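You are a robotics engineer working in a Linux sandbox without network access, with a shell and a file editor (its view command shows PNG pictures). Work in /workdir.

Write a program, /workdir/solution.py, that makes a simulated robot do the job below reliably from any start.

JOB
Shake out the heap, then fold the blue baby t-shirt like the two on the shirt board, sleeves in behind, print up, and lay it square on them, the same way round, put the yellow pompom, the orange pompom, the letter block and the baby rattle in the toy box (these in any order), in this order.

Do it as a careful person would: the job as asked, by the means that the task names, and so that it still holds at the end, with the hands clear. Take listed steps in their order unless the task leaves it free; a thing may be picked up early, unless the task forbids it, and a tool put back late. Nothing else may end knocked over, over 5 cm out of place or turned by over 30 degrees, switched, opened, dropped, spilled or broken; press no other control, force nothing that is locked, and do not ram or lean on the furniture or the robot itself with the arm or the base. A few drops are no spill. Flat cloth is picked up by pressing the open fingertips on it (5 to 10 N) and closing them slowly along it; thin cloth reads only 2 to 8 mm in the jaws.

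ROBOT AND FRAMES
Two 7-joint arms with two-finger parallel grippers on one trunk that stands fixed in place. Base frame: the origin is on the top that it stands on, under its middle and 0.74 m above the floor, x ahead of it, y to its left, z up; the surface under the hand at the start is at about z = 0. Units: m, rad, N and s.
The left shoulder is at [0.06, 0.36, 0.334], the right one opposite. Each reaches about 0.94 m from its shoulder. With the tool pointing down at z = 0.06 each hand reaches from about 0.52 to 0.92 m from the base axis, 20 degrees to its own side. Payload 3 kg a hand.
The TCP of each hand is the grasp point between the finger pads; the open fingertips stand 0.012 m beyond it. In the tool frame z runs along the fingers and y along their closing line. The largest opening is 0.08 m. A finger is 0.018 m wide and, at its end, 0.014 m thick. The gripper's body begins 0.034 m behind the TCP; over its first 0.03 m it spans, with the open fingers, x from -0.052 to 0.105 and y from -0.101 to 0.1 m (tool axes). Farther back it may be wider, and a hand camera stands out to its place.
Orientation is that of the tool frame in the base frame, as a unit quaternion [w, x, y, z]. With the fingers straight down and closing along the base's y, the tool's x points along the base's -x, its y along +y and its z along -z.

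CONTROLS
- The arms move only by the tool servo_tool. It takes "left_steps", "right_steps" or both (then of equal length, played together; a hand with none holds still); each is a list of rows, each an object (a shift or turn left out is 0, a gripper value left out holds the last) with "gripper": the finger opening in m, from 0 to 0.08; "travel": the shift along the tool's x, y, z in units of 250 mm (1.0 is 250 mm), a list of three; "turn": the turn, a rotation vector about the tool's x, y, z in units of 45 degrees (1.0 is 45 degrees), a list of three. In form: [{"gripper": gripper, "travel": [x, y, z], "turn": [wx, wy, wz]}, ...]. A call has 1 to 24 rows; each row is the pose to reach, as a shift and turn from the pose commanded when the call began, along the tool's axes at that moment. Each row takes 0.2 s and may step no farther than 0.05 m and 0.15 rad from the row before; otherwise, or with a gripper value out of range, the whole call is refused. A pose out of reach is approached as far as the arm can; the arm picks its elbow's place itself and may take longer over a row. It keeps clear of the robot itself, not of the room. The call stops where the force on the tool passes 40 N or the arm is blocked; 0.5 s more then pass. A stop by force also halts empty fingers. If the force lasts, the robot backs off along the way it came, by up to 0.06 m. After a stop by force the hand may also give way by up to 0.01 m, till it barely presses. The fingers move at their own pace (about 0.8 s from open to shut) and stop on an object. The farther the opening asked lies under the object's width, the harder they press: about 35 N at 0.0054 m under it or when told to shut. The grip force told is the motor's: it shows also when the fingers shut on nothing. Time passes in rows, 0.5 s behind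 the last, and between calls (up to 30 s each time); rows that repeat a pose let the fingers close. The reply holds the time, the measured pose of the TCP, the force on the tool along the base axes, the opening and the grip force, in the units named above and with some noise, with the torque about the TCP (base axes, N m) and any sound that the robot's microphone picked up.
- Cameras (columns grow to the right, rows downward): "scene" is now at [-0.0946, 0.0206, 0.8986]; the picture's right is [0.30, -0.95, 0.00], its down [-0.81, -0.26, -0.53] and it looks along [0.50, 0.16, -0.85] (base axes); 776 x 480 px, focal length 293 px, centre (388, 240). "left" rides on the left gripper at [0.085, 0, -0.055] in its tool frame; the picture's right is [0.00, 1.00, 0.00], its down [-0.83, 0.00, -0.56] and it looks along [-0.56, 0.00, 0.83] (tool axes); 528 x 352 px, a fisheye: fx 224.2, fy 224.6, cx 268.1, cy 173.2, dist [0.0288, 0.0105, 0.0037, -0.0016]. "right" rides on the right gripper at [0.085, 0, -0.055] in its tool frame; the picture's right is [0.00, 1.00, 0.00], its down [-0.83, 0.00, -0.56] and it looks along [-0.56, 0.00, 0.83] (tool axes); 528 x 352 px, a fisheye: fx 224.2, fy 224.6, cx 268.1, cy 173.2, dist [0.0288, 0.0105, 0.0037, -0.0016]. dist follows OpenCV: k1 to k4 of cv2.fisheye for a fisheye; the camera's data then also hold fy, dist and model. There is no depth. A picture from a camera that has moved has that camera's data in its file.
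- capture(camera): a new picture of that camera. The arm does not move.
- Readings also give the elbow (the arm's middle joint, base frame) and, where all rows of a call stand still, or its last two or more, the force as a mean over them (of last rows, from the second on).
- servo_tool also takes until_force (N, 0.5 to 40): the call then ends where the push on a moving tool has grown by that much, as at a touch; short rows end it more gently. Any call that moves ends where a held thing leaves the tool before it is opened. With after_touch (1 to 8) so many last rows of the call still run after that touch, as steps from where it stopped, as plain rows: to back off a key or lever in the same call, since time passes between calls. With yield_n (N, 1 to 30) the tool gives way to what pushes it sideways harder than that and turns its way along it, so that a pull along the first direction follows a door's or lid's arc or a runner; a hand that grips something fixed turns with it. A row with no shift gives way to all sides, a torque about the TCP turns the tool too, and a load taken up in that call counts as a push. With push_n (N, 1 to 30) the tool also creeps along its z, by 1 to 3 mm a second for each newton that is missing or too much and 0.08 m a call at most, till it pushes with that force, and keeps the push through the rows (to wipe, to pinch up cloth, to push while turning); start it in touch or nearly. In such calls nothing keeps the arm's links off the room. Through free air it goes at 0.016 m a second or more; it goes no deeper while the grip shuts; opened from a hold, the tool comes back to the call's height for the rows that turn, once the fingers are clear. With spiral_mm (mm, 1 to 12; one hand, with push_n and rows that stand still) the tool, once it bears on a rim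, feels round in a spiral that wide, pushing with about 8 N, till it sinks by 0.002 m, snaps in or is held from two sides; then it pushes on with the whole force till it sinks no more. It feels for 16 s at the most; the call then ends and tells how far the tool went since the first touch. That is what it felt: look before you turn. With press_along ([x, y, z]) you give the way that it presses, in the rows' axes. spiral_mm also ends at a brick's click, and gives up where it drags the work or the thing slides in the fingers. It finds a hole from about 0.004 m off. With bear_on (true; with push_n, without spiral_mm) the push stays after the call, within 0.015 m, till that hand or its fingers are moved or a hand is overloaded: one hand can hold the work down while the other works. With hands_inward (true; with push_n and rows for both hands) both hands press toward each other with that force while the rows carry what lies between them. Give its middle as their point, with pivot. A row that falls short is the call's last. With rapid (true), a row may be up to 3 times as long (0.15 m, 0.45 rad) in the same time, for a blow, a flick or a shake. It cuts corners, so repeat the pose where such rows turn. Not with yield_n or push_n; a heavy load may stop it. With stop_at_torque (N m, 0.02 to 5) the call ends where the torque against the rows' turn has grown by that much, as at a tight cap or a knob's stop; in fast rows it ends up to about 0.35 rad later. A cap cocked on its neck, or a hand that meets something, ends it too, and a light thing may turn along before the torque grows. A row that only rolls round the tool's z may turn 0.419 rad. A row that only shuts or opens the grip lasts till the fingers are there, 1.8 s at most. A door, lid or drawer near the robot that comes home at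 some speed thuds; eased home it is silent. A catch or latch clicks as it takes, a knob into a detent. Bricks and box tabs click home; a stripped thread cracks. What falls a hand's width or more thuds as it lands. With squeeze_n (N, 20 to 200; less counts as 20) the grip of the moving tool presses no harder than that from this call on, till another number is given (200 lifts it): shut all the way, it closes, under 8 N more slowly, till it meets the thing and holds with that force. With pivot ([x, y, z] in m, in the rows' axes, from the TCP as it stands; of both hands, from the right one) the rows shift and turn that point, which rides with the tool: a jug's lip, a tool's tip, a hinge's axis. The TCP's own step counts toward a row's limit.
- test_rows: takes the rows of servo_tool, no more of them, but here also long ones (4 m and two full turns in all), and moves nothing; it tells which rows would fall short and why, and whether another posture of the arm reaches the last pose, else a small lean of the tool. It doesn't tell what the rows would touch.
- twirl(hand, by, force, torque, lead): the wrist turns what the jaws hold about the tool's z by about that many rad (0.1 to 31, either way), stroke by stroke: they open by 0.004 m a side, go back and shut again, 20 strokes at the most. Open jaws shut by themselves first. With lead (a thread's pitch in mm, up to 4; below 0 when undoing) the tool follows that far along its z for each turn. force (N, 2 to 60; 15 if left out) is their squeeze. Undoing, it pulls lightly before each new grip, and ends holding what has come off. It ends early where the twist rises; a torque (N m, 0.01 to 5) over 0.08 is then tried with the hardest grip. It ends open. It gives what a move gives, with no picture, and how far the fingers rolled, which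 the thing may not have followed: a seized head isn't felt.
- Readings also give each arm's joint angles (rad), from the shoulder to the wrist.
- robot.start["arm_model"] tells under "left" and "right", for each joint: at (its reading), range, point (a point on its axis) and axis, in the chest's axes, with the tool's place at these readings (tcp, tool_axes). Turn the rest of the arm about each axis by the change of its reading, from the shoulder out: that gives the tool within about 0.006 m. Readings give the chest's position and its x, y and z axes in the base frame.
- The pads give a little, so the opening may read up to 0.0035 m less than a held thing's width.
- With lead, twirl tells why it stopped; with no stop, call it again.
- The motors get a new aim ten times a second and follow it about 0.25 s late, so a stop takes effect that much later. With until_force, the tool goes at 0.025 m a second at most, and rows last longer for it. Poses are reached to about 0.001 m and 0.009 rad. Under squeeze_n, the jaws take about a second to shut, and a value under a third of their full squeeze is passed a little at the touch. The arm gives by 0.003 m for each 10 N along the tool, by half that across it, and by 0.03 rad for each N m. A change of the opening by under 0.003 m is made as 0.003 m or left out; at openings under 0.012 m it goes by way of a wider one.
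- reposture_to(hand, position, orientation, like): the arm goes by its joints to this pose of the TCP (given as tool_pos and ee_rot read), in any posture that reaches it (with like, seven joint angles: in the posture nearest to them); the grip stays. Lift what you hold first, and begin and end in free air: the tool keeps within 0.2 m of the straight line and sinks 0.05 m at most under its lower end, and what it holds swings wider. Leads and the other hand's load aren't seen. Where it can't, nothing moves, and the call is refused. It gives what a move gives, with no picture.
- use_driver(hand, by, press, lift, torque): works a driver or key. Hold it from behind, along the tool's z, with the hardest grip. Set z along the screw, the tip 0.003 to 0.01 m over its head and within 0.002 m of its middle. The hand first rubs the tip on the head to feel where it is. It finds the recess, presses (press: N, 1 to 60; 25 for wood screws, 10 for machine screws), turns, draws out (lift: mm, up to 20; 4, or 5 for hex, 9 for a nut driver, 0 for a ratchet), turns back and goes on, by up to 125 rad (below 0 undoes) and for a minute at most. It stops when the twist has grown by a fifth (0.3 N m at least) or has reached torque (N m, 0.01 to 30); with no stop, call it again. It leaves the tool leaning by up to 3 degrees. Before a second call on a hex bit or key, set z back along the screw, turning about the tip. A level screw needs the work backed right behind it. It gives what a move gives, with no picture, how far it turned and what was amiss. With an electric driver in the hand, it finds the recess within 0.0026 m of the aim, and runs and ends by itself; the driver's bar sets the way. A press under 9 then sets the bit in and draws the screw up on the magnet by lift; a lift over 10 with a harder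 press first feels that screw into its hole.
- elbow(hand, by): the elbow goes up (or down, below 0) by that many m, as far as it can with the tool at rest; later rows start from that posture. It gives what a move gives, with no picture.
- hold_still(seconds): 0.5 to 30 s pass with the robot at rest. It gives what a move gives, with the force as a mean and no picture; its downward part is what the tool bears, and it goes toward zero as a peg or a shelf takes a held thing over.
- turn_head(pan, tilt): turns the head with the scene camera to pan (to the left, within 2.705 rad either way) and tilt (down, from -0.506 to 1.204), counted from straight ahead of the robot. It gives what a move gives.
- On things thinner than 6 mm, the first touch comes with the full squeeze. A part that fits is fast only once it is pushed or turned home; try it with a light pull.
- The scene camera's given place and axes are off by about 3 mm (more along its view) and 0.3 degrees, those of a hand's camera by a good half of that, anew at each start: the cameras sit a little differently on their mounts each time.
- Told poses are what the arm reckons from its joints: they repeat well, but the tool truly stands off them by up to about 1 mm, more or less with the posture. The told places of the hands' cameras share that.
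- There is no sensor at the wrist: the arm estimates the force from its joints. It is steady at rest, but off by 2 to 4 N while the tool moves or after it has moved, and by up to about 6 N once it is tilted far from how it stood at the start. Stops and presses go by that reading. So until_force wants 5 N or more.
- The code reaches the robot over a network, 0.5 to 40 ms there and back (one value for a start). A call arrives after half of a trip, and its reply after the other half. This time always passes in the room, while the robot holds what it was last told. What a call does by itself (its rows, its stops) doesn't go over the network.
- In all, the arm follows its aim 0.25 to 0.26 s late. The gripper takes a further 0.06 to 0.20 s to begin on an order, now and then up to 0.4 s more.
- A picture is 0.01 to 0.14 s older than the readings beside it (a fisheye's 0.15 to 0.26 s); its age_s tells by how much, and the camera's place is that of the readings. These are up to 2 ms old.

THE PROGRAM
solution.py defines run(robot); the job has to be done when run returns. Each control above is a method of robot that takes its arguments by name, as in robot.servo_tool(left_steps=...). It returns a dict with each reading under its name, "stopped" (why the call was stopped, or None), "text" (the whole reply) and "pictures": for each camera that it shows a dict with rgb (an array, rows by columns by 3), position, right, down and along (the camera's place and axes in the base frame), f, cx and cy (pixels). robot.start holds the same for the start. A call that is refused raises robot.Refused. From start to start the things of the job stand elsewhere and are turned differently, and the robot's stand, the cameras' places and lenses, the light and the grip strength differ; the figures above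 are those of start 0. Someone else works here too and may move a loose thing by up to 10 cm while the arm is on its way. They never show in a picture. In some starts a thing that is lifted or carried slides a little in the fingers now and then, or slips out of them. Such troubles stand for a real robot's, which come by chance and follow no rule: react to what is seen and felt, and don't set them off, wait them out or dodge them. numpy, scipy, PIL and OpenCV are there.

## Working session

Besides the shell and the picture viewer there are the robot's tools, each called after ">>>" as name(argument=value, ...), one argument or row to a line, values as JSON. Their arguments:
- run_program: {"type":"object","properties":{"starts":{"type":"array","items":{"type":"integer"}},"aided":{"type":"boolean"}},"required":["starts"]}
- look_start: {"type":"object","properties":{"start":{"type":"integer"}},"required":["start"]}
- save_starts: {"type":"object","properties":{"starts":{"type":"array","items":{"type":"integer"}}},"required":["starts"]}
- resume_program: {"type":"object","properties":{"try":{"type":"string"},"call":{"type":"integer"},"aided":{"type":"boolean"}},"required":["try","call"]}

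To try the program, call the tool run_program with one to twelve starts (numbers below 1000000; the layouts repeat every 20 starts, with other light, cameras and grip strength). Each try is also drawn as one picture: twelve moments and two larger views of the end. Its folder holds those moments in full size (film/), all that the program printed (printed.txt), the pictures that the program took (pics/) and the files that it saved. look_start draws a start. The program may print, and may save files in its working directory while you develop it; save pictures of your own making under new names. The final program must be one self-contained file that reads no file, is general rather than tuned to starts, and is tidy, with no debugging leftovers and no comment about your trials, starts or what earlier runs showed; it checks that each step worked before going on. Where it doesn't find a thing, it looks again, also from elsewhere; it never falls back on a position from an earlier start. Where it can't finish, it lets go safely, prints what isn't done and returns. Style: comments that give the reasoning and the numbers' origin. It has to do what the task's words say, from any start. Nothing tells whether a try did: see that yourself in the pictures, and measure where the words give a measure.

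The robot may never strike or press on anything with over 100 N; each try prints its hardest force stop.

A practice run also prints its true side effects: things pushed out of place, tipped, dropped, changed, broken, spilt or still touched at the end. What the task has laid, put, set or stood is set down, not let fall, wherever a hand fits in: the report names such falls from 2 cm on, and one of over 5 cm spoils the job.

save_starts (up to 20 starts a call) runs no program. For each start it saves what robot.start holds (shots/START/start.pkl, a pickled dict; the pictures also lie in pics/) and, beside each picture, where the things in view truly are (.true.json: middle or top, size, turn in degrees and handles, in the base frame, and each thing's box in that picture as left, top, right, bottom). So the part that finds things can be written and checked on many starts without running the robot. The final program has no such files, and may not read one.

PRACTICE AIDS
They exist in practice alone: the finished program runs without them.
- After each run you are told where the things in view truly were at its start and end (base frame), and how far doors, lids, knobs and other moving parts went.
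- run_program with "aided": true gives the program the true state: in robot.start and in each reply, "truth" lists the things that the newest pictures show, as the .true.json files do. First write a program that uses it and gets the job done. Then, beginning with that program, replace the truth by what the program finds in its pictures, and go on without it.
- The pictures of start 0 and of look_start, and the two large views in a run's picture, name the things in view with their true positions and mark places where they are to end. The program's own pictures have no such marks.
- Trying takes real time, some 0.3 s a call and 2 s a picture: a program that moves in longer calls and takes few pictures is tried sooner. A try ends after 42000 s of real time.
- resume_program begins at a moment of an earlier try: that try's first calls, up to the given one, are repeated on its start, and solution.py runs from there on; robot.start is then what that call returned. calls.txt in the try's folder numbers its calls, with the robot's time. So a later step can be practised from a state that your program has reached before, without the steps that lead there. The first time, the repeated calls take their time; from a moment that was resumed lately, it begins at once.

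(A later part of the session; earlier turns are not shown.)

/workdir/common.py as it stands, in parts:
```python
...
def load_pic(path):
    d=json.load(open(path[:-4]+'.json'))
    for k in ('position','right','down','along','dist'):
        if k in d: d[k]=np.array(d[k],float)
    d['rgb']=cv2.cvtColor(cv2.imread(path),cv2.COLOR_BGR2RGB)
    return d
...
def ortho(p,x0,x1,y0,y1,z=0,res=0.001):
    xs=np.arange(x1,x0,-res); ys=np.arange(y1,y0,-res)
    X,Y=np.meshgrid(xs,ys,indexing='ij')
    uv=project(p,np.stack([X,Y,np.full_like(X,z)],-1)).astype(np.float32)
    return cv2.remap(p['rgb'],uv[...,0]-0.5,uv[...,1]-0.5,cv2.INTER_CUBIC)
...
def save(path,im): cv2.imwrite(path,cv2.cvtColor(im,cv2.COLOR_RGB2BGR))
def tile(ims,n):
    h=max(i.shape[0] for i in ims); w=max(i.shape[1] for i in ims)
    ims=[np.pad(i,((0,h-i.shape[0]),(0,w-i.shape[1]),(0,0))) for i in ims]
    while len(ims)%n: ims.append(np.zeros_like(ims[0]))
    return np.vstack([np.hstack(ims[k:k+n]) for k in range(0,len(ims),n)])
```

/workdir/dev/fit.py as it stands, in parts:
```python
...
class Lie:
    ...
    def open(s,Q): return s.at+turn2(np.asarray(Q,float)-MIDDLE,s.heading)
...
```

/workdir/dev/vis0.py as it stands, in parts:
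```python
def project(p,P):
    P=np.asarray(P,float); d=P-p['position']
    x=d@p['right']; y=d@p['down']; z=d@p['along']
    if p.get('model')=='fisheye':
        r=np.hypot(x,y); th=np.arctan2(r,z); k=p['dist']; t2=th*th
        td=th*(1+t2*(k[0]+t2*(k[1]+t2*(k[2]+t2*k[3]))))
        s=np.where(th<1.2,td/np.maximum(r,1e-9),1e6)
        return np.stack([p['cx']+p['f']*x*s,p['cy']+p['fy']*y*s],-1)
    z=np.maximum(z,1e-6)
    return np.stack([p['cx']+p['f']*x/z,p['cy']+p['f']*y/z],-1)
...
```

View /tmp/a.png

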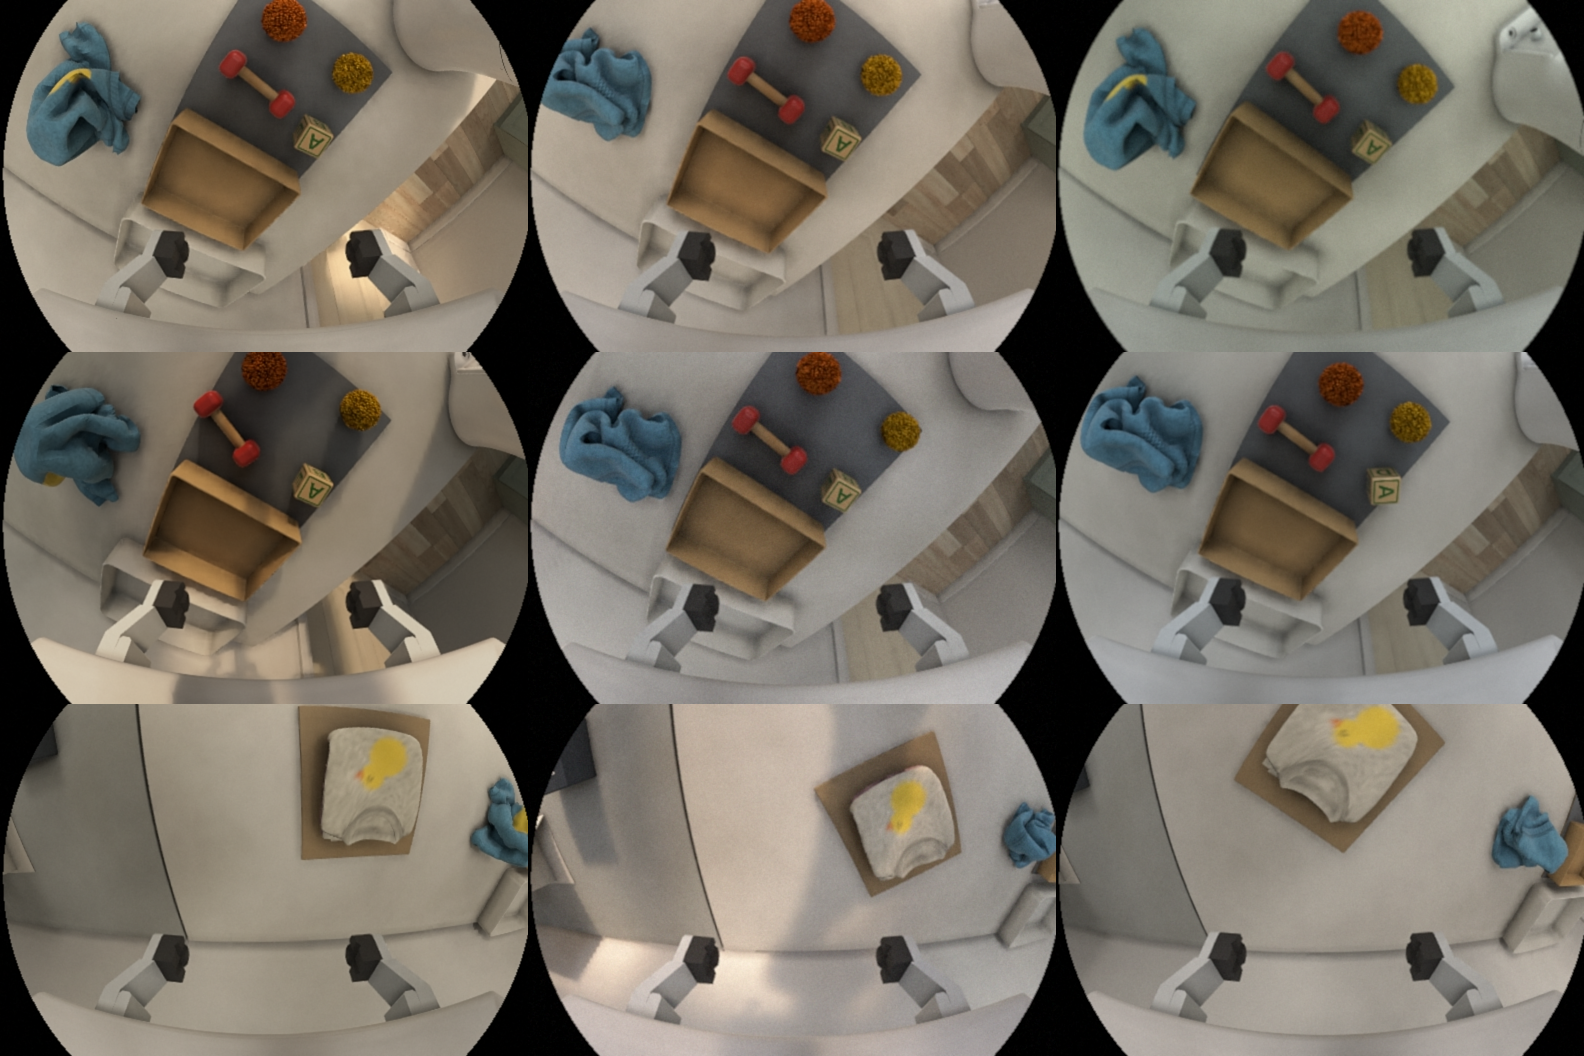

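```bash
cd /workdir; python - <<'E'
import json
d=json.load(open('/workdir/shots/8/pics/000_scene.true.json'))
for t in d['things']: print(json.dumps(t)[:260])
E
cat > /tmp/v.py <<'E'
import sys,os; os.chdir('/tmp'); sys.path.insert(0,'/workdir')
import common as C, glob, numpy as np
for f in ('base','vis0'): exec(open(f'/workdir/dev/{f}.py').read())
ims=[]
for s in [2,3,5,7,8,9,10,11,12,14,17,18]:
    p=C.load_pic(f'/workdir/runs/003_start{s}/pics/007_scene.png')
    ims.append(ortho(p,0.006)[20:340])
C.save('/tmp/a.png',C.tile(ims,3))
E
python /tmp/v.py
```

```text
{"name": "blue baby t-shirt", "centre": [0.446, 0.015, 0.03], "corners": [[0.39, 0.089, 0.002], [0.407, -0.061, 0.028], [0.473, -0.053, 0.016], [0.492, 0.103, 0.01]], "top_z": 0.097, "own_corners": [[0.431, 0.043, 0.001], [0.494, 0.068, 0.002], [0.523, 0.049, 
{"name": "pompom", "centre": [0.237, 0.314, 0.028], "size": [0.045, 0.045, 0.043], "yaw": 110.0, "tilt": 0, "foot_top_z": [0.006, 0.049], "box": [275, 270, 291, 284]}
{"name": "toy box", "top": [0.471, 0.235, 0.01], "size": [0.174, 0.144], "yaw": -93.0}
{"name": "pompom", "centre": [0.244, 0.201, 0.028], "size": [0.045, 0.045, 0.043], "yaw": -93.0, "tilt": 0, "foot_top_z": [0.006, 0.049], "box": [312, 267, 327, 282]}
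{"name": "letter block", "centre": [0.339, 0.304, 0.024], "size": [0.036, 0.036, 0.036], "yaw": -85.0, "tilt": 0, "foot_top_z": [0.006, 0.042], "box": [284, 241, 298, 255]}
{"name": "baby rattle", "centre": [0.334, 0.2, 0.021], "size": [0.094, 0.03, 0.03], "yaw": -99.0, "tilt": 0, "foot_top_z": [0.006, 0.036], "box": [308, 243, 337, 256]}
{"name": "toy box", "centre": [0.471, 0.235, 0.031], "size": [0.18, 0.15, 0.05], "yaw": -93.0, "tilt": 0, "foot_top_z": [0.006, 0.056], "box": [284, 191, 344, 236]}
{"name": "toy board", "centre": [0.381, 0.239, 0.003], "size": [0.2, 0.35, 0.006], "yaw": -93.0, "tilt": 0, "foot_top_z": [0.0, 0.006], "box": [274, 199, 347, 289]}
{"name": "sewing tub", "centre": [0.68, 0.274, 0.035], "size": [0.27, 0.2, 0.07], "yaw": -89.0, "tilt": 0, "foot_top_z": [0.0, 0.07], "box": [268, 141, 347, 194]}
{"name": "light switch rocker", "centre": [0.785, 0.5, 0.453], "handles": [[0.786, 0.5, 0.433]], "moves": "turns", "axis": [0.0, -1.0, 0.0], "pivot": [0.787, 0.5, 0.453], "now": 7.0, "shut_open": [-7.0, 7.0], "box": [181, 21, 209, 44]}
```

View /tmp/a.png

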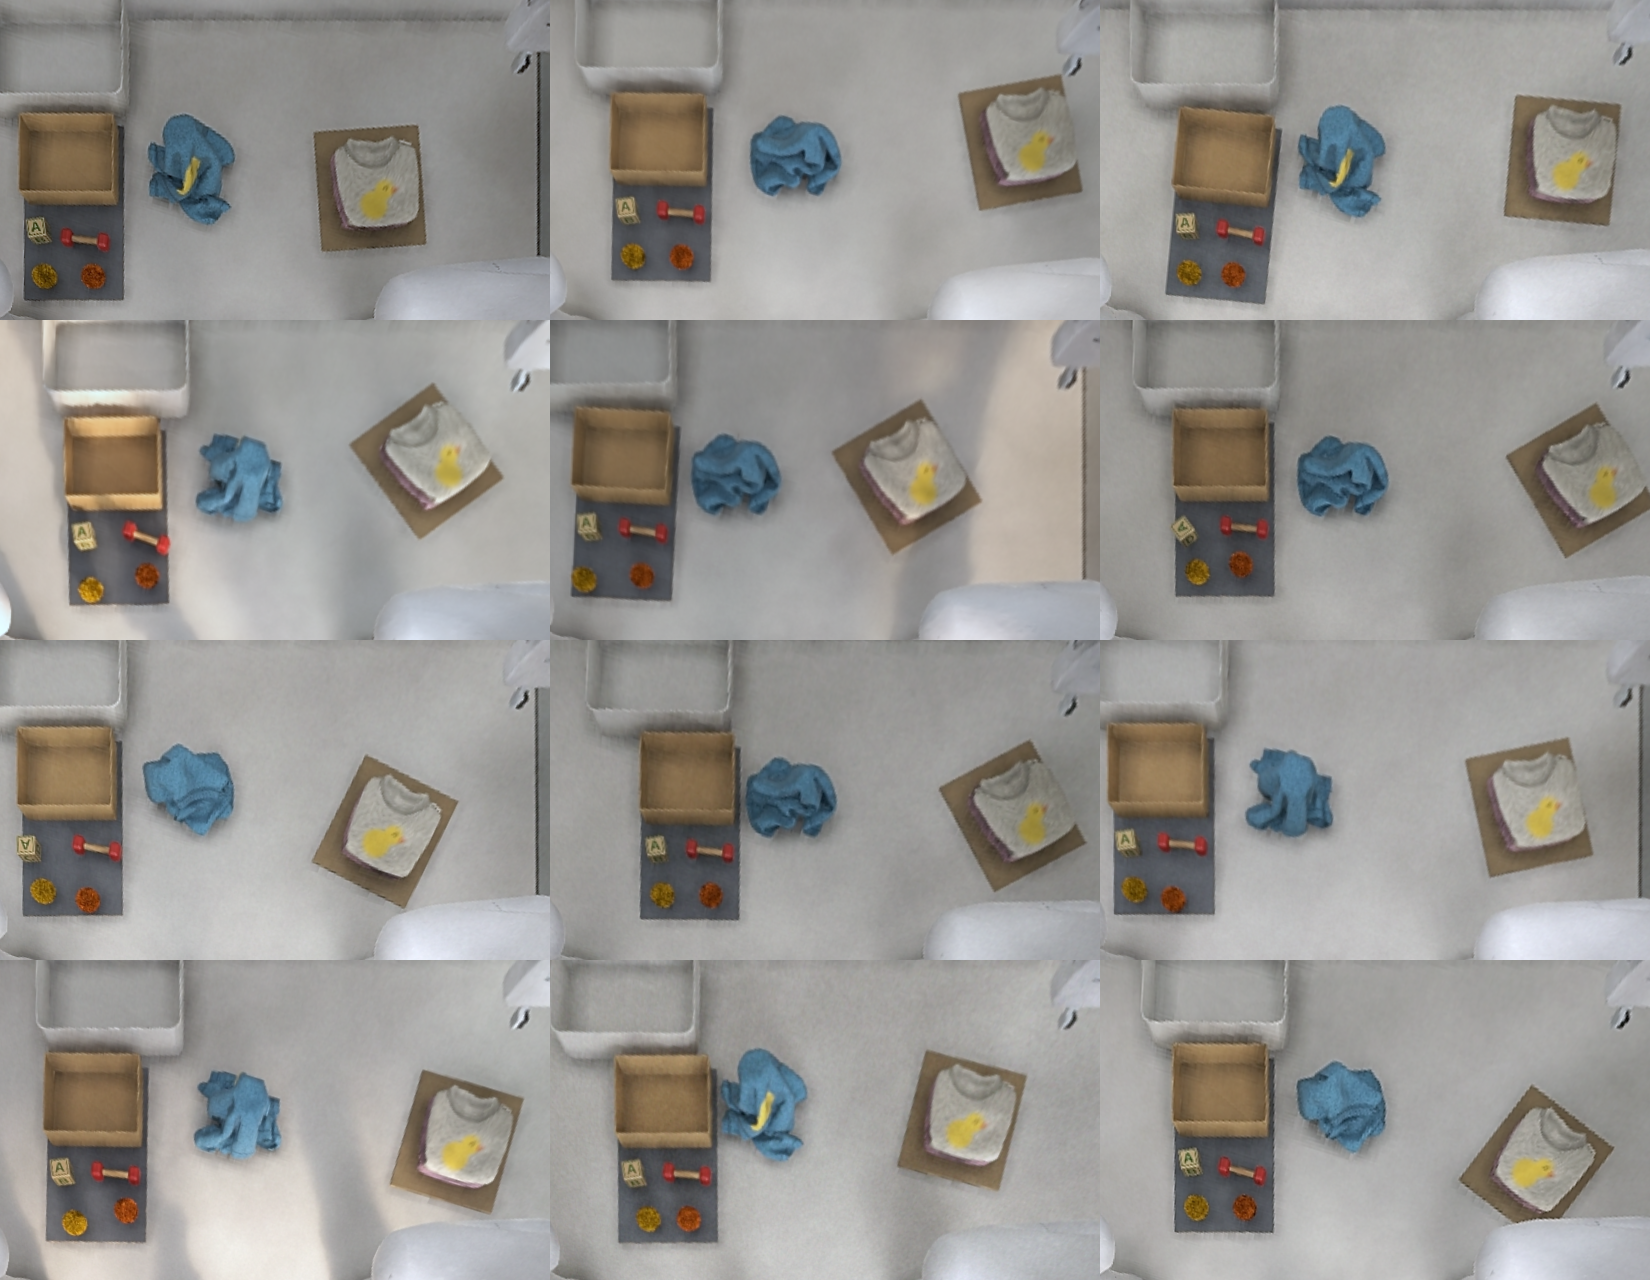

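```bash
mkdir -p /workdir/src; cd /workdir/src; cat > 10_head.py <<'E'
"""Shake out a baby t-shirt, fold it like those on the shirt board, lay it on them, and box the toys.

All seeing is done in top views: a picture is projected onto a level plane, things are cut out by
colour, and their known outlines are matched to the cut-outs. Lengths are in m, angles in rad.
"""
import itertools

import cv2
import numpy as np
from scipy.spatial import cKDTree
from scipy.spatial.transform import Rotation

HANDS = ('left', 'right')
SHOULDER = {'left': np.array([0.06, 0.36]), 'right': np.array([0.06, -0.36])}


class Setback(Exception):
    """A step did not work; the caller looks again and tries anew."""


class GiveUp(Exception):
    """A part of the job cannot be done."""


# ---------------------------------------------------------------- plane geometry

def unit(angle):
    return np.stack([np.cos(angle), np.sin(angle)], -1)


def bearing(v):
    return float(np.arctan2(v[1], v[0]))


def wrap(angle, period=2 * np.pi):
    return (angle + period / 2) % period - period / 2


def length(v):
    return np.linalg.norm(v, axis=-1)


def turned(points, angle):
    points = np.asarray(points, float)
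    c, s = np.cos(angle), np.sin(angle)
    return np.stack([c * points[..., 0] - s * points[..., 1], s * points[..., 0] + c * points[..., 1]], -1)


def rectangle(along, across):
    return np.array([(-1, -1), (1, -1), (1, 1), (-1, 1)]) * (along / 2, across / 2)


def edge_points(polygon, step=0.005):
    """Evenly spaced points round a polygon, with their outward normals."""
    polygon = np.asarray(polygon, float)
    if cv2.contourArea(polygon.astype(np.float32), oriented=True) < 0:
        polygon = polygon[::-1]
    ring = np.vstack([polygon, polygon[:1]])
    run = np.r_[0, np.cumsum(length(np.diff(ring, axis=0)))]
    at = np.arange(0, run[-1], step)
    points = np.stack([np.interp(at, run, ring[:, k]) for k in (0, 1)], 1)
    way = np.roll(points, -2, 0) - np.roll(points, 2, 0)
    return points, turned(way, -np.pi / 2) / np.maximum(length(way), 1e-9)[:, None]


def beyond(polygon, points):
    """How far each point lies outside a polygon (below 0: inside)."""
    ring = np.asarray(polygon, np.float32)
    return -np.array([cv2.pointPolygonTest(ring, (float(x), float(y)), True) for x, y in points])


class Place:
    """Where a flat thing lies: the origin of its own frame and the bearing of its first axis."""

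    def __init__(self, at, heading):
        self.at, self.heading = np.array(at, float), float(heading)

    def world(self, own):
        return self.at + turned(own, self.heading)

    def own(self, world):
        return turned(np.asarray(world) - self.at, -self.heading)
E
cat > 20_vision.py <<'E'


# ---------------------------------------------------------------- top views

# The grid covers the desk in front of the robot; 2 mm is about what the cameras resolve there.
CELL, CORNER = 0.002, np.array([0.80, 0.50])
GRID = CORNER - CELL * np.stack(np.meshgrid(np.arange(370), np.arange(640), indexing='ij'), -1)


def project(picture, points):
    d = points - np.asarray(picture['position'])
    x, y, z = (d @ np.asarray(picture[axis]) for axis in ('right', 'down', 'along'))
    if picture.get('model') == 'fisheye':
        r = np.maximum(np.hypot(x, y), 1e-9)
        angle = np.arctan2(r, z)
        scale = angle * np.polyval([*picture['dist'][::-1], 1], angle ** 2) / r
    else:
        scale = 1 / np.maximum(z, 1e-6)
    return picture['cx'] + picture['f'] * x * scale, picture['cy'] + picture.get('fy', picture['f']) * y * scale


def balanced(rgb):
    """The picture without its colour cast: desk, wall and robot, which fill most of it, are grey."""
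    rgb = rgb.astype(np.float32)
    sample = rgb[::4, ::4].reshape(-1, 3)
    low, high = sample.min(1), sample.max(1)
    grey = sample[(low > 40) & (high < 250) & (low > 0.62 * high) & (sample[:, 2] < 1.25 * sample[:, 0])]
    return rgb / np.median(grey / grey.mean(1, keepdims=True), axis=0) if len(grey) > 200 else rgb


def square(cells):
    return np.ones((cells, cells), np.uint8)


class TopView:
    """Pictures projected onto the level plane at height z; each cell comes from the nearest camera."""

    def __init__(self, pictures, z):
        self.rgb = np.zeros((*GRID.shape[:2], 3), np.float32)
        nearest = np.full(GRID.shape[:2], np.inf)
        for picture in pictures:
            rows, columns = picture['rgb'].shape[:2]
            u, v = project(picture, np.dstack([GRID, np.full(GRID.shape[:2], z)]))
            seen = (u > 1) & (u < columns - 1) & (v > 1) & (v < rows - 1)
            if picture.get('model') == 'fisheye':
                # The hand's own fingers begin at 0.64 of the picture's height, the dark rim at 1.15 f.
                seen &= (v < 0.62 * rows) & (np.hypot(u - picture['cx'], v - picture['cy']) < 1.1 * picture['f'])
            away = np.where(seen, length(GRID - np.asarray(picture['position'])[:2]), np.inf)
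            rgb = cv2.remap(balanced(picture['rgb']), np.float32(u - 0.5), np.float32(v - 0.5), cv2.INTER_LINEAR)
            self.rgb[away < nearest] = rgb[away < nearest]
            nearest = np.minimum(nearest, away)
        self.seen = np.isfinite(nearest)
        r, g, b = np.moveaxis(cv2.GaussianBlur(self.rgb, (0, 0), 0.8) + 4, -1, 0)
        # Two colour ratios that do not change with brightness; both are 0 on grey.
        self.warm, self.red, self.bright = (r - b) / (r + b), (r - g) / (r + g), (r + g + b) / 3

    def blobs(self, mask, gap=0.01, least=0.0002):
        """Filled patches of a mask, largest first; gaps are bridged, specks under `least` m2 dropped."""
        mask = cv2.morphologyEx((mask & self.seen).astype(np.uint8), cv2.MORPH_OPEN, square(2), anchor=(0, 0))
        mask = cv2.morphologyEx(mask, cv2.MORPH_CLOSE, square(int(gap / CELL) | 1))
        rings, _ = cv2.findContours(mask, cv2.RETR_EXTERNAL, cv2.CHAIN_APPROX_NONE)
        rings = [ring for ring in rings if cv2.contourArea(ring) * CELL ** 2 > least]
        return [Blob(self, ring) for ring in sorted(rings, key=cv2.contourArea, reverse=True)]

    def shirt(self):
        # The blue cloth reads about -0.28 warm and -0.19 red; the limits lie half way to grey.
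        blobs = self.blobs((self.warm < -0.15) & (self.red < -0.09), least=0.002)
        return blobs[0] if blobs else None


class Blob:
    """A patch in a top view: its cells and the part of its rim that is a true edge, not the view's."""

    def __init__(self, view, ring):
        self.view = view
        self.mask = cv2.drawContours(np.zeros(GRID.shape[:2], np.uint8), [ring], -1, 1, -1) > 0
        self.points = GRID[self.mask]
        self.centre, self.area = self.points.mean(0), len(self.points) * CELL ** 2
        self.polygon = CORNER - CELL * ring[:, 0, ::-1]
        rim, normals = edge_points(self.polygon)
        row, column = np.round((CORNER - rim) / CELL).astype(int).T
        true_edge = cv2.erode(view.seen.astype(np.uint8), square(7), borderValue=0)[row, column] > 0
        self.whole = bool(true_edge.all())
        # The ring runs through the outermost cells' middles, half a cell inside the edge.
        self.rim, self.normals = (rim + normals * CELL / 2)[true_edge], normals[true_edge]

    def print_points(self):
        """Where the yellow duck shows on a shirt."""
        return GRID[self.mask & (self.view.warm > 0.25) & (self.view.red < 0.15)]

    def frame(self):
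        """The smallest rectangle round the patch: its place, with the long side first, and its sides."""
        centre, sides, degrees = cv2.minAreaRect(self.points.astype(np.float32))
        heading = np.radians(degrees) + (np.pi / 2 if sides[0] < sides[1] else 0)
        return Place(centre, wrap(heading, np.pi)), np.array([max(sides), min(sides)]) + CELL


class Outline:
    """The known outline of a flat thing, to be matched to a rim that may show only a part of it."""

    NEAR = 0.006    # a rim point this near counts as on the outline: two pixels of the scene camera

    def __init__(self, polygon):
        self.polygon = np.asarray(polygon, float)
        self.points, self.normals = edge_points(polygon)
        self.tree = cKDTree(self.oriented(self.points, self.normals))

    @staticmethod
    def oriented(points, normals):
        """Points for a neighbour search in which an edge facing another way counts as farther."""
        return np.hstack([points, 0.008 * normals])

    def settle(self, place, blob):
        """Slide the outline from `place` onto the blob's rim, heeding ever nearer points only."""
        for reach in (0.02, 0.015, 0.012, 0.009, 0.007, 0.007, 0.007):
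            rim = place.own(blob.rim)
            away, k = self.tree.query(self.oriented(rim, turned(blob.normals, -place.heading)))
            near = away < reach
            if near.sum() < 10:
                break
            rim, normal = rim[near], self.normals[k[near]]
            rates = np.column_stack([normal, rim[:, 0] * normal[:, 1] - rim[:, 1] * normal[:, 0]])
            misses = ((rim - self.points[k[near]]) * normal).sum(1)
            # The small damping holds still what a lone straight edge leaves free.
            step = np.linalg.solve(rates.T @ rates + np.diag([0.5, 0.5, 0.002]), rates.T @ misses)
            place = Place(place.world(step[:2]), place.heading + step[2])
        return place

    def shown(self, place, blob):
        """For each point of the outline, whether the blob's rim runs there."""
        rim = cKDTree(self.oriented(place.own(blob.rim), turned(blob.normals, -place.heading)))
        return rim.query(self.oriented(self.points, self.normals))[0] < 1.3 * self.NEAR

    def score(self, place, blob):
        """Rim on the outline speaks for a place, rim well outside it against."""
        return self.shown(place, blob).sum() - 0.7 * (beyond(self.polygon, place.own(blob.rim)) > 2 * self.NEAR).sum()

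    def find(self, blob):
        """Likely places, best first: rim points vote for the shifts that put a like-facing edge on them."""
        bin_size, peaks = 0.008, []
        for heading in np.radians(np.arange(0, 360, 4)):
            i, j = np.nonzero(blob.normals @ turned(self.normals, heading).T > 0.95)
            bins = np.round((blob.rim[i] - turned(self.points[j], heading) - blob.centre) / bin_size).astype(int) + 100
            votes = np.bincount(bins[:, 0] * 200 + bins[:, 1], minlength=40000).reshape(200, 200)
            votes = cv2.GaussianBlur(votes.astype(np.float32), (3, 3), 0.7)
            best = np.array(np.unravel_index(votes.argmax(), votes.shape))
            peaks.append((votes.max(), Place(blob.centre + (best - 100) * bin_size, heading)))
        tops = [p for k, p in enumerate(peaks) if p[0] >= max(peaks[k - 1][0], peaks[(k + 1) % len(peaks)][0])]
        places = [self.settle(place, blob) for _, place in sorted(tops, key=lambda p: -p[0])[:10]]
        return sorted(places, key=lambda place: -self.score(place, blob))
E
cat > /workdir/t_fit.py <<'E'
import os,glob,sys,time; os.chdir('/tmp')
for f in ('10_head','20_vision'): exec(open(f'/workdir/src/{f}.py').read())
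sys.path.insert(0,'/workdir'); import common as C
HALF=np.array([(0,0),(0,0.128),(0.192,0.130),(0.181,0.180),(0.249,0.215),(0.304,0.117),(0.341,0.048),(0.331,0.028),(0.328,0)])
S=Outline(np.vstack([HALF,HALF[-2:0:-1]*[1,-1]]))
ims=[]
for s in [0,2,3,7,8,17]:
    f=sorted(glob.glob(f'/workdir/runs/005_start{s}/pics/*scene.png'))[-1]
    t=time.time(); v=TopView([C.load_pic(f)],0.004); b=v.shirt(); t1=time.time()
    P=S.find(b); print(s,round(t1-t,2),round(time.time()-t1,2),[(round(S.score(l,b)),int(np.degrees(l.heading))%360) for l in P[:5]], len(b.print_points()), P[0].own(b.print_points()).mean(0).round(3))
    im=cv2.resize(np.clip(v.rgb,0,255).astype(np.uint8),None,fx=2,fy=2,interpolation=cv2.INTER_CUBIC); l=P[0]
    for (x,y),ok in zip(l.world(S.points),S.shown(l,b)): cv2.circle(im,(int((CORNER[1]-y)/CELL*2+1),int((CORNER[0]-x)/CELL*2+1)),1,(0,255,0) if ok else (255,0,0),-1)
    ims.append(im[150:680,380:830])
C.save('/tmp/a.png',C.tile(ims,3))
E
python /workdir/t_fit.py
```

```text
0 0.13 0.15 [(142, 129), (48, 112), (44, 192), (33, 281), (33, 281)] 83 [ 0.245 -0.018]
2 0.15 0.19 [(144, 272), (64, 93), (57, 182), (54, 3), (31, 63)] 0 [nan nan]
3 0.07 0.09 [(144, 136), (53, 196), (39, 287), (37, 70), (34, 113)] 364 [ 0.226 -0.012]
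7 0.07 0.16 [(145, 128), (63, 188), (55, 190), (46, 60), (31, 172)] 577 [ 0.218 -0.003]
8 0.14 0.12 [(143, 134), (54, 113), (50, 272), (40, 197), (36, 284)] 408 [ 0.229 -0.008]
17 0.11 0.16 [(89, 302), (46, 215), (46, 160), (44, 35), (30, 95)] 0 [nan nan]/workdir/t_fit.py:10: RuntimeWarning: Mean of empty slice.
  P=S.find(b); print(s,round(t1-t,2),round(time.time()-t1,2),[(round(S.score(l,b)),int(np.degrees(l.heading))%360) for l in P[:5]], len(b.print_points()), P[0].own(b.print_points()).mean(0).round(3))
numpy/_core/_methods.py:136: RuntimeWarning: invalid value encountered in divide
  ret = um.true_divide(
```

View /tmp/a.png

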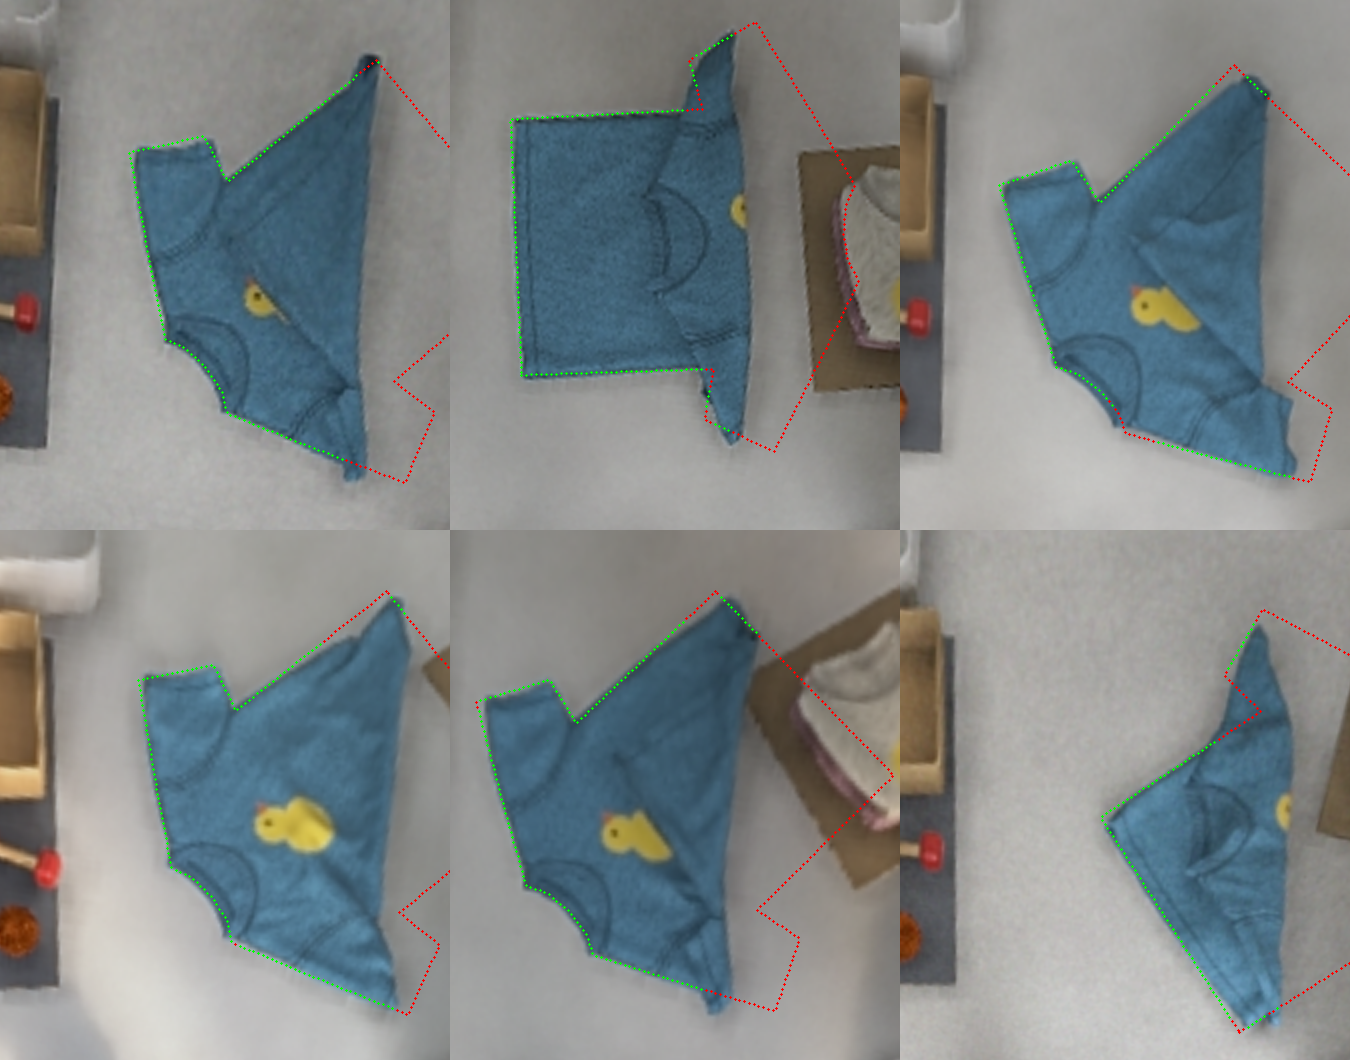

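```bash
cd /workdir; cat > /tmp/v.py <<'E'
import os,glob,sys,time,json; os.chdir('/tmp')
for f in ('10_head','20_vision'): exec(open(f'/workdir/src/{f}.py').read())
sys.path.insert(0,'/workdir'); import common as C
np.set_printoptions(precision=2,suppress=True,linewidth=200)
acc={}
for s in range(20):
    T=json.load(open(f'/workdir/shots/{s}/pics/000_scene.true.json'))['things']
    tb=[t for t in T if t['name']=='toy box' and 'centre' in t][0]; tub=[t for t in T if t['name']=='sewing tub'][0]; bd=[t for t in T if t['name']=='toy board'][0]
    print(s,'tub near',round(tub['centre'][0]-0.1-tb['centre'][0],3),'tub right',round(tub['centre'][1]-0.135-tb['centre'][1],3),'yaw',tub['yaw'],'box',tb['centre'][:2],tb['yaw'],np.round(np.subtract(tb['centre'],bd['centre'])[:2],3),end=' | ' if s%2==0 else '\n')
    for f in [f'/workdir/shots/{s}/pics/000_scene.png',f'/workdir/runs/003_start{s}/pics/003_right.png']:
        if not os.path.exists(f): continue
        v=TopView([C.load_pic(f)],0.028); r,g,b=np.moveaxis(cv2.GaussianBlur(v.rgb,(0,0),0.8)+4,-1,0); yel=(g-b)/(g+b)
        pp=sorted([t for t in T if t['name']=='pompom'],key=lambda t:-t['centre'][1]); ra=[t for t in T if t['name']=='baby rattle'][0]; bl=[t for t in T if t['name']=='letter block'][0]
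        for n,c,rad in [('yellow',pp[0]['centre'],0.015),('orange',pp[1]['centre'],0.015),('redend',np.array(ra['centre'][:2])+0.036*unit(np.radians(ra['yaw'])),0.007),('handle',ra['centre'],0.003),('block',bl['centre'],0.016),('box',tb['centre'],0.06)]:
            m=(length(GRID-np.array(c[:2]))<rad)&v.seen
            if m.sum(): acc.setdefault((n,'scene' in f),[]).append([np.percentile(x[m],[10,50,90]) for x in (v.warm,v.red,yel)])
for k,a in sorted(acc.items()):
    a=np.array(a); print(k,*[f'{n} {a[:,i,0].min():.2f} [{a[:,i,1].min():.2f} {a[:,i,1].max():.2f}] {a[:,i,2].max():.2f} |' for i,n in enumerate(('warm','red','yel'))])
E
python /tmp/v.py
```

```text
0 tub near 0.106 tub right -0.102 yaw -90.0 box [0.472, 0.168] -92.0 [ 0.09 -0.  ] | 1 tub near 0.105 tub right -0.131 yaw -90.0 box [0.474, 0.176] -87.0 [0.09 0.  ]
2 tub near 0.1 tub right -0.11 yaw -90.0 box [0.429, 0.255] -90.0 [0.09 0.  ] | 3 tub near 0.11 tub right -0.118 yaw -90.0 box [0.467, 0.184] -91.0 [ 0.09 -0.  ]
4 tub near 0.11 tub right -0.141 yaw -90.0 box [0.469, 0.186] -87.0 [0.09 0.  ] | 5 tub near 0.113 tub right -0.101 yaw -90.0 box [0.416, 0.146] -95.0 [ 0.09 -0.01]
6 tub near 0.1 tub right -0.11 yaw -90.0 box [0.479, 0.155] -90.0 [0.09 0.  ] | 7 tub near 0.111 tub right -0.144 yaw -90.0 box [0.465, 0.165] -89.0 [0.09 0.  ]
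8 tub near 0.109 tub right -0.096 yaw -89.0 box [0.471, 0.235] -93.0 [ 0.09 -0.  ] | 9 tub near 0.1 tub right -0.11 yaw -90.0 box [0.479, 0.155] -90.0 [0.09 0.  ]
10 tub near 0.1 tub right -0.11 yaw -90.0 box [0.479, 0.255] -90.0 [0.09 0.  ] | 11 tub near 0.103 tub right -0.083 yaw -91.0 box [0.473, 0.12] -90.0 [ 0.09 -0.  ]
12 tub near 0.101 tub right -0.126 yaw -90.0 box [0.478, 0.271] -90.0 [0.09 0.  ] | 13 tub near 0.109 tub right -0.148 yaw -89.0 box [0.465, 0.247] -92.0 [ 0.09 -0.  ]
14 tub near 0.108 tub right -0.171 yaw -90.0 box [0.467, 0.199] -91.0 [ 0.09 -0.  ] | 15 tub near 0.114 tub right -0.13 yaw -89.0 box [0.464, 0.23] -93.0 [ 0.09 -0.  ]
16 tub near 0.1 tub right -0.11 yaw -90.0 box [0.479, 0.205] -90.0 [0.09 0.  ] | 17 tub near 0.104 tub right -0.065 yaw -91.0 box [0.468, 0.163] -90.0 [0.09 0.  ]
18 tub near 0.102 tub right -0.127 yaw -91.0 box [0.479, 0.155] -90.0 [0.09 0.  ] | 19 tub near 0.103 tub right -0.146 yaw -90.0 box [0.476, 0.191] -89.0 [0.09 0.  ]
('block', False) warm 0.15 [0.19 0.24] 0.25 | red -0.09 [0.03 0.05] 0.08 | yel 0.14 [0.16 0.19] 0.27 |
('block', True) warm 0.13 [0.17 0.23] 0.27 | red -0.02 [0.03 0.06] 0.08 | yel 0.09 [0.13 0.17] 0.24 |
('box', False) warm 0.24 [0.25 0.29] 0.31 | red 0.09 [0.10 0.11] 0.12 | yel 0.15 [0.15 0.18] 0.20 |
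('box', True) warm 0.24 [0.24 0.30] 0.31 | red 0.09 [0.09 0.13] 0.13 | yel 0.15 [0.15 0.18] 0.19 |
('handle', False) warm 0.11 [0.20 0.33] 0.34 | red 0.05 [0.09 0.14] 0.14 | yel 0.06 [0.12 0.20] 0.21 |
('handle', True) warm -0.01 [0.02 0.23] 0.24 | red -0.00 [0.01 0.10] 0.10 | yel -0.01 [0.01 0.14] 0.14 |
('orange', False) warm 0.68 [0.72 0.77] 0.81 | red 0.33 [0.35 0.37] 0.39 | yel 0.43 [0.49 0.58] 0.62 |
('orange', True) warm 0.42 [0.73 0.77] 0.84 | red 0.25 [0.34 0.37] 0.40 | yel 0.19 [0.51 0.57] 0.66 |
('redend', False) warm 0.39 [0.45 0.57] 0.58 | red 0.39 [0.44 0.53] 0.53 | yel 0.00 [0.01 0.05] 0.07 |
('redend', True) warm 0.19 [0.38 0.51] 0.54 | red 0.17 [0.38 0.49] 0.51 | yel -0.02 [0.00 0.08] 0.12 |
('yellow', False) warm 0.68 [0.73 0.79] 0.82 | red 0.14 [0.15 0.16] 0.18 | yel 0.59 [0.65 0.73] 0.76 |
('yellow', True) warm 0.39 [0.74 0.80] 0.85 | red 0.11 [0.15 0.17] 0.18 | yel 0.30 [0.66 0.73] 0.80 |
```

```bash
cd /workdir/src; python - <<'E'
s=open('20_vision.py').read()
s=s.replace("""        # Two colour ratios that do not change with brightness; both are 0 on grey.
        self.warm, self.red, self.bright = (r - b) / (r + b), (r - g) / (r + g), (r + g + b) / 3
""","""        # Colour ratios that do not change with brightness; all are 0 on grey.
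        self.warm, self.red, self.yellow = (r - b) / (r + b), (r - g) / (r + g), (g - b) / (g + b)
""")
s=s.replace("""    def print_points(self):
        \"\"\"Where the yellow duck shows on a shirt.\"\"\"
        return GRID[self.mask & (self.view.warm > 0.25) & (self.view.red < 0.15)]
""","""    def hull(self):
        return Blob(self.view, cv2.convexHull(self.ring))
""")
s=s.replace("        self.view = view\n","        self.view, self.ring = view, ring\n")
s=s.replace("""        return blobs[0] if blobs else None
""","""        return blobs[0] if blobs else None

    def duck(self):
        \"\"\"Cells in the colour of the shirts' print, which reads about 0.5 yellow and 0.07 red.\"\"\"
        return self.seen & (self.yellow > 0.27) & (self.red < 0.13)

    def cardboard(self):
        \"\"\"Cells in the colour of the box and the shirt board: about 0.27 warm and 0.11 red.\"\"\"
        return (self.warm > 0.16) & (self.red > 0.05) & (self.yellow > 0.08) & (self.warm < 0.45)
""")
s=s.replace("cv2.MORPH_OPEN, square(2), anchor=(0, 0))","cv2.MORPH_OPEN, square(3))")
open('20_vision.py','w').write(s)
E
cat > 30_things.py <<'E'


# ---------------------------------------------------------------- the things on the desk

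BOARD = Outline(rectangle(0.24, 0.21))      # the shirt board; its first axis points to the collars
PILE_SIZE, PILE_TOP = np.array([0.178, 0.163]), 0.046
BOX_SIZE, BOX_RIM, BOX_FLOOR = np.array([0.15, 0.18]), 0.056, 0.010
TOY_BOARD_TOP = 0.006


def find_pile(pictures):
    """The place of the folded shirts, heading toward their collars, or None."""
    view, top = TopView(pictures, 0.005), TopView(pictures, PILE_TOP)
    # The grey shirts hardly differ from the desk, but they lie square and in the middle of their board.
    for blob in view.blobs(view.cardboard(), gap=0.03, least=0.004):
        hull = blob.hull()
        if not 0.7 < hull.area / (0.24 * 0.21) < 1.3:
            continue
        for place in BOARD.find(hull)[:1]:
            duck = place.own(GRID[top.duck()])
            duck = duck[(np.abs(duck) < PILE_SIZE / 2).all(1)]
            if BOARD.shown(place, hull).mean() > 0.55 and len(duck) > 150:
                # The print lies toward the fold, away from the collar.
                return Place(place.at, wrap(place.heading + np.pi * (duck[:, 0].mean() > 0)))
    return None


def find_box(pictures):
    """The place of the toy box, heading away from the robot across its long sides, or None."""
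    # At half its height, what the rim adds to the far side the foot adds to the near side.
    view = TopView(pictures, (BOX_RIM + TOY_BOARD_TOP) / 2)
    for blob in view.blobs(view.cardboard(), gap=0.006, least=0.02):
        body = cv2.morphologyEx(blob.mask.astype(np.uint8), cv2.MORPH_OPEN, square(11)) > 0
        for box in view.blobs(body, least=0.02)[:1]:
            place, sides = box.frame()
            filled = view.cardboard()[box.mask].mean() > 0.55
            if box.whole and filled and (np.abs(sides - BOX_SIZE[::-1] - 0.015) < 0.03).all():
                return Place(place.at, wrap(place.heading + np.pi / 2, np.pi))
    return None


class Toy:
    """A kind of toy: the width that the jaws meet, half its height and its outline from above."""

    def __init__(self, name, width, half_height, sides):
        self.name, self.width, self.half_height, self.sides = name, width, half_height, np.array(sides)


RATTLE = Toy('baby rattle', 0.013, 0.015, (0.094, 0.030))
BLOCK = Toy('letter block', 0.036, 0.018, (0.036, 0.036))
YELLOW = Toy('yellow pompom', 0.043, 0.022, (0.045, 0.045))
ORANGE = Toy('orange pompom', 0.043, 0.022, (0.045, 0.045))


def find_toys(pictures, box):
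    """The places of the toys that show, on their board, near it or in the box."""
    view = TopView(pictures, 0.025)
    own = box.own(GRID)
    about = (np.abs(own - (-0.09, 0)) < (0.32, 0.24)).all(-1)
    found = {}
    pompom = (view.yellow > 0.35) & about
    for toy, mask in ((YELLOW, pompom & (view.red > 0.11) & (view.red < 0.25)), (ORANGE, pompom & (view.red >= 0.25))):
        for blob in view.blobs(mask, least=0.0007)[:1]:
            if blob.whole and blob.area < 0.003:
                found[toy] = Place(blob.centre, 0)
    ends = view.blobs((view.red > 0.24) & (view.yellow < 0.22) & about, gap=0.006, least=0.00025)[:2]
    if len(ends) == 2 and all(end.whole for end in ends) and 0.055 < length(ends[0].centre - ends[1].centre) < 0.09:
        found[RATTLE] = Place((ends[0].centre + ends[1].centre) / 2, bearing(ends[0].centre - ends[1].centre))
    # The block's pale wood and green letters are yellower for their red than cardboard and the rattle's handle.
    wood = (view.yellow > 0.07) & (view.yellow < 0.33) & (view.yellow - view.red > 0.085) & (view.warm > 0) & about
    for toy, place in found.items():
        wood &= (np.abs(place.own(GRID)) > toy.sides / 2 + 0.002).any(-1)
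    for blob in view.blobs(wood, least=0.0007):
        place, sides = blob.frame()
        if blob.whole and sides[0] < 0.07 and sides[1] > 0.028:
            found[BLOCK] = place
            break
    return found
E
cat > /workdir/t_things.py <<'E'
import os,glob,sys,time,json; os.chdir('/tmp')
for f in ('10_head','20_vision','30_things'): exec(open(f'/workdir/src/{f}.py').read())
sys.path.insert(0,'/workdir'); import common as C
np.set_printoptions(precision=0,suppress=True,linewidth=200)
PT={0:(0.449,-0.544,3),2:(0.387,-0.342,5),3:(0.483,-0.539,11),5:(0.427,-0.523,-4),7:(0.488,-0.461,37),8:(0.452,-0.326,31),9:(0.444,-0.567,31),10:(0.378,-0.373,-26),11:(0.419,-0.535,29),12:(0.428,-0.46,13),14:(0.396,-0.519,-15),17:(0.444,-0.431,-13),18:(0.349,-0.473,-37)}
def err(p,c,yaw=None,per=360):
    if p is None: return 'NONE'
    e=(p.at-np.array(c[:2]))*1000
    return f'{e[0]:.0f},{e[1]:.0f}'+('' if yaw is None else f'/{wrap(np.degrees(p.heading)-yaw,per):.0f}')
for s in range(20):
    T=json.load(open(f'/workdir/shots/{s}/pics/000_scene.true.json'))['things']
    tb=[t for t in T if t['name']=='toy box' and 'centre' in t][0]
    pp=sorted([t for t in T if t['name']=='pompom'],key=lambda t:-t['centre'][1]); ra=[t for t in T if t['name']=='baby rattle'][0]; bl=[t for t in T if t['name']=='letter block'][0]
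    R=f'/workdir/runs/003_start{s}/pics/'; out=f'{s:2d}'
    for f in ([R+'007_scene.png',R+'003_right.png'] if os.path.exists(R) else [f'/workdir/shots/{s}/pics/000_scene.png']):
        P=[C.load_pic(f)]; b=find_box(P); F=find_toys(P,b or Place(tb['centre'][:2],0))
        out+=f" | box {err(b,tb['centre'],tb['yaw']+90)} y {err(F.get(YELLOW),pp[0]['centre'])} o {err(F.get(ORANGE),pp[1]['centre'])} r {err(F.get(RATTLE),ra['centre'],ra['yaw'],180)} b {err(F.get(BLOCK),bl['centre'],bl['yaw'],90)}"
    if os.path.exists(R):
        out+=' | pile '+' '.join(err(find_pile([C.load_pic(R+f)]),PT[s],PT[s][2]) for f in ('007_scene.png','006_right.png'))
    print(out)
E
time python /workdir/t_things.py
```

```text
 0 | box 3,-1/0 y -1,-2 o -0,-2 r -3,-3/0 b -2,-2/-6
 1 | box 1,5/-0 y -2,3 o -3,2 r -5,2/-0 b NONE
 2 | box 1,1/0 y -2,-1 o -2,-1 r -5,-2/-0 b -3,0/13 | box NONE y -1,0 o NONE r -1,-0/1 b 0,1/-8 | pile -2,3/-1 NONE
 3 | box 1,-7/1 y -2,-7 o -3,-7 r -5,-8/-0 b NONE | box NONE y 1,2 o NONE r 2,-1/1 b 3,3/-7 | pile -7,-1/-1 4,1/-0
 4 | box 13,6/-90 y NONE o 7,3 r 5,3/-0 b 7,5/-11
 5 | box 18,1/-1 y 12,1 o 11,1 r 10,-0/-1 b 11,3/-3 | box NONE y -5,4 o -5,2 r -4,2/-0 b -2,5/-3 | pile 14,-1/-1 1,1/-1
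 6 | box -1,2/0 y -4,0 o -4,-0 r -6,-1/-0 b -8,0/4
 7 | box 2,3/-91 y NONE o -7,3 r -11,2/-1 b -9,3/9 | box NONE y 0,-1 o NONE r -1,-1/-0 b 1,-1/-9 | pile -10,8/-1 3,-3/-1
 8 | box 3,13/0 y -2,11 o -2,11 r -4,10/-0 b -2,11/18 | box NONE y -3,1 o NONE r -2,-0/0 b -1,2/-5 | pile -6,13/-0 NONE
 9 | box -3,-1/0 y -4,-3 o -4,-3 r -7,-3/0 b -5,-5/-0 | box NONE y -3,-1 o -2,-2 r -3,-2/0 b -4,1/3 | pile -4,5/-1 -1,4/-1
10 | box 1,4/0 y -3,2 o -3,2 r -6,1/0 b -0,2/21 | box NONE y -0,5 o NONE r 0,3/0 b 4,5/-1 | pile -0,3/-1 NONE
11 | box -4,2/0 y -4,-0 o -5,-0 r -8,-0/-1 b -5,1/-8 | box NONE y -0,2 o NONE r 1,2/0 b 1,6/-45 | pile -9,10/-1 4,4/-1
12 | box 7,5/0 y 2,6 o 1,4 r 0,3/-0 b 2,6/-8 | box NONE y -0,3 o NONE r -2,3/0 b 0,3/0 | pile -2,2/-1 1,3/-1
13 | box 5,1/-0 y 2,0 o 0,-0 r -2,-1/-1 b 1,3/-6
14 | box 0,9/1 y -4,6 o -4,6 r -6,5/0 b NONE | box NONE y -1,0 o NONE r -0,0/1 b 0,3/-7 | pile 1,7/-1 4,-1/-1
15 | box 5,1/1 y 1,-1 o 1,-1 r -1,-1/0 b -1,-1/9
16 | box 3,4/0 y -2,2 o -2,2 r -4,1/-0 b -4,1/27
17 | box -3,6/0 y -5,2 o -6,3 r -9,3/0 b NONE | box NONE y 2,-1 o NONE r 1,-1/-0 b 4,1/-8 | pile -4,7/-1 4,0/-1
18 | box 7,-1/0 y 4,-2 o 4,-2 r 1,-2/-1 b 3,-1/-8 | box NONE y -3,0 o NONE r -3,-1/0 b -2,2/-8 | pile 3,0/-0 2,-3/-0
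19 | box 5,2/-1 y -2,-1 o -1,-1 r -3,-1/-1 b -2,2/-9
real	0m13.842s
user	0m10.090s
sys	0m0.364s
```

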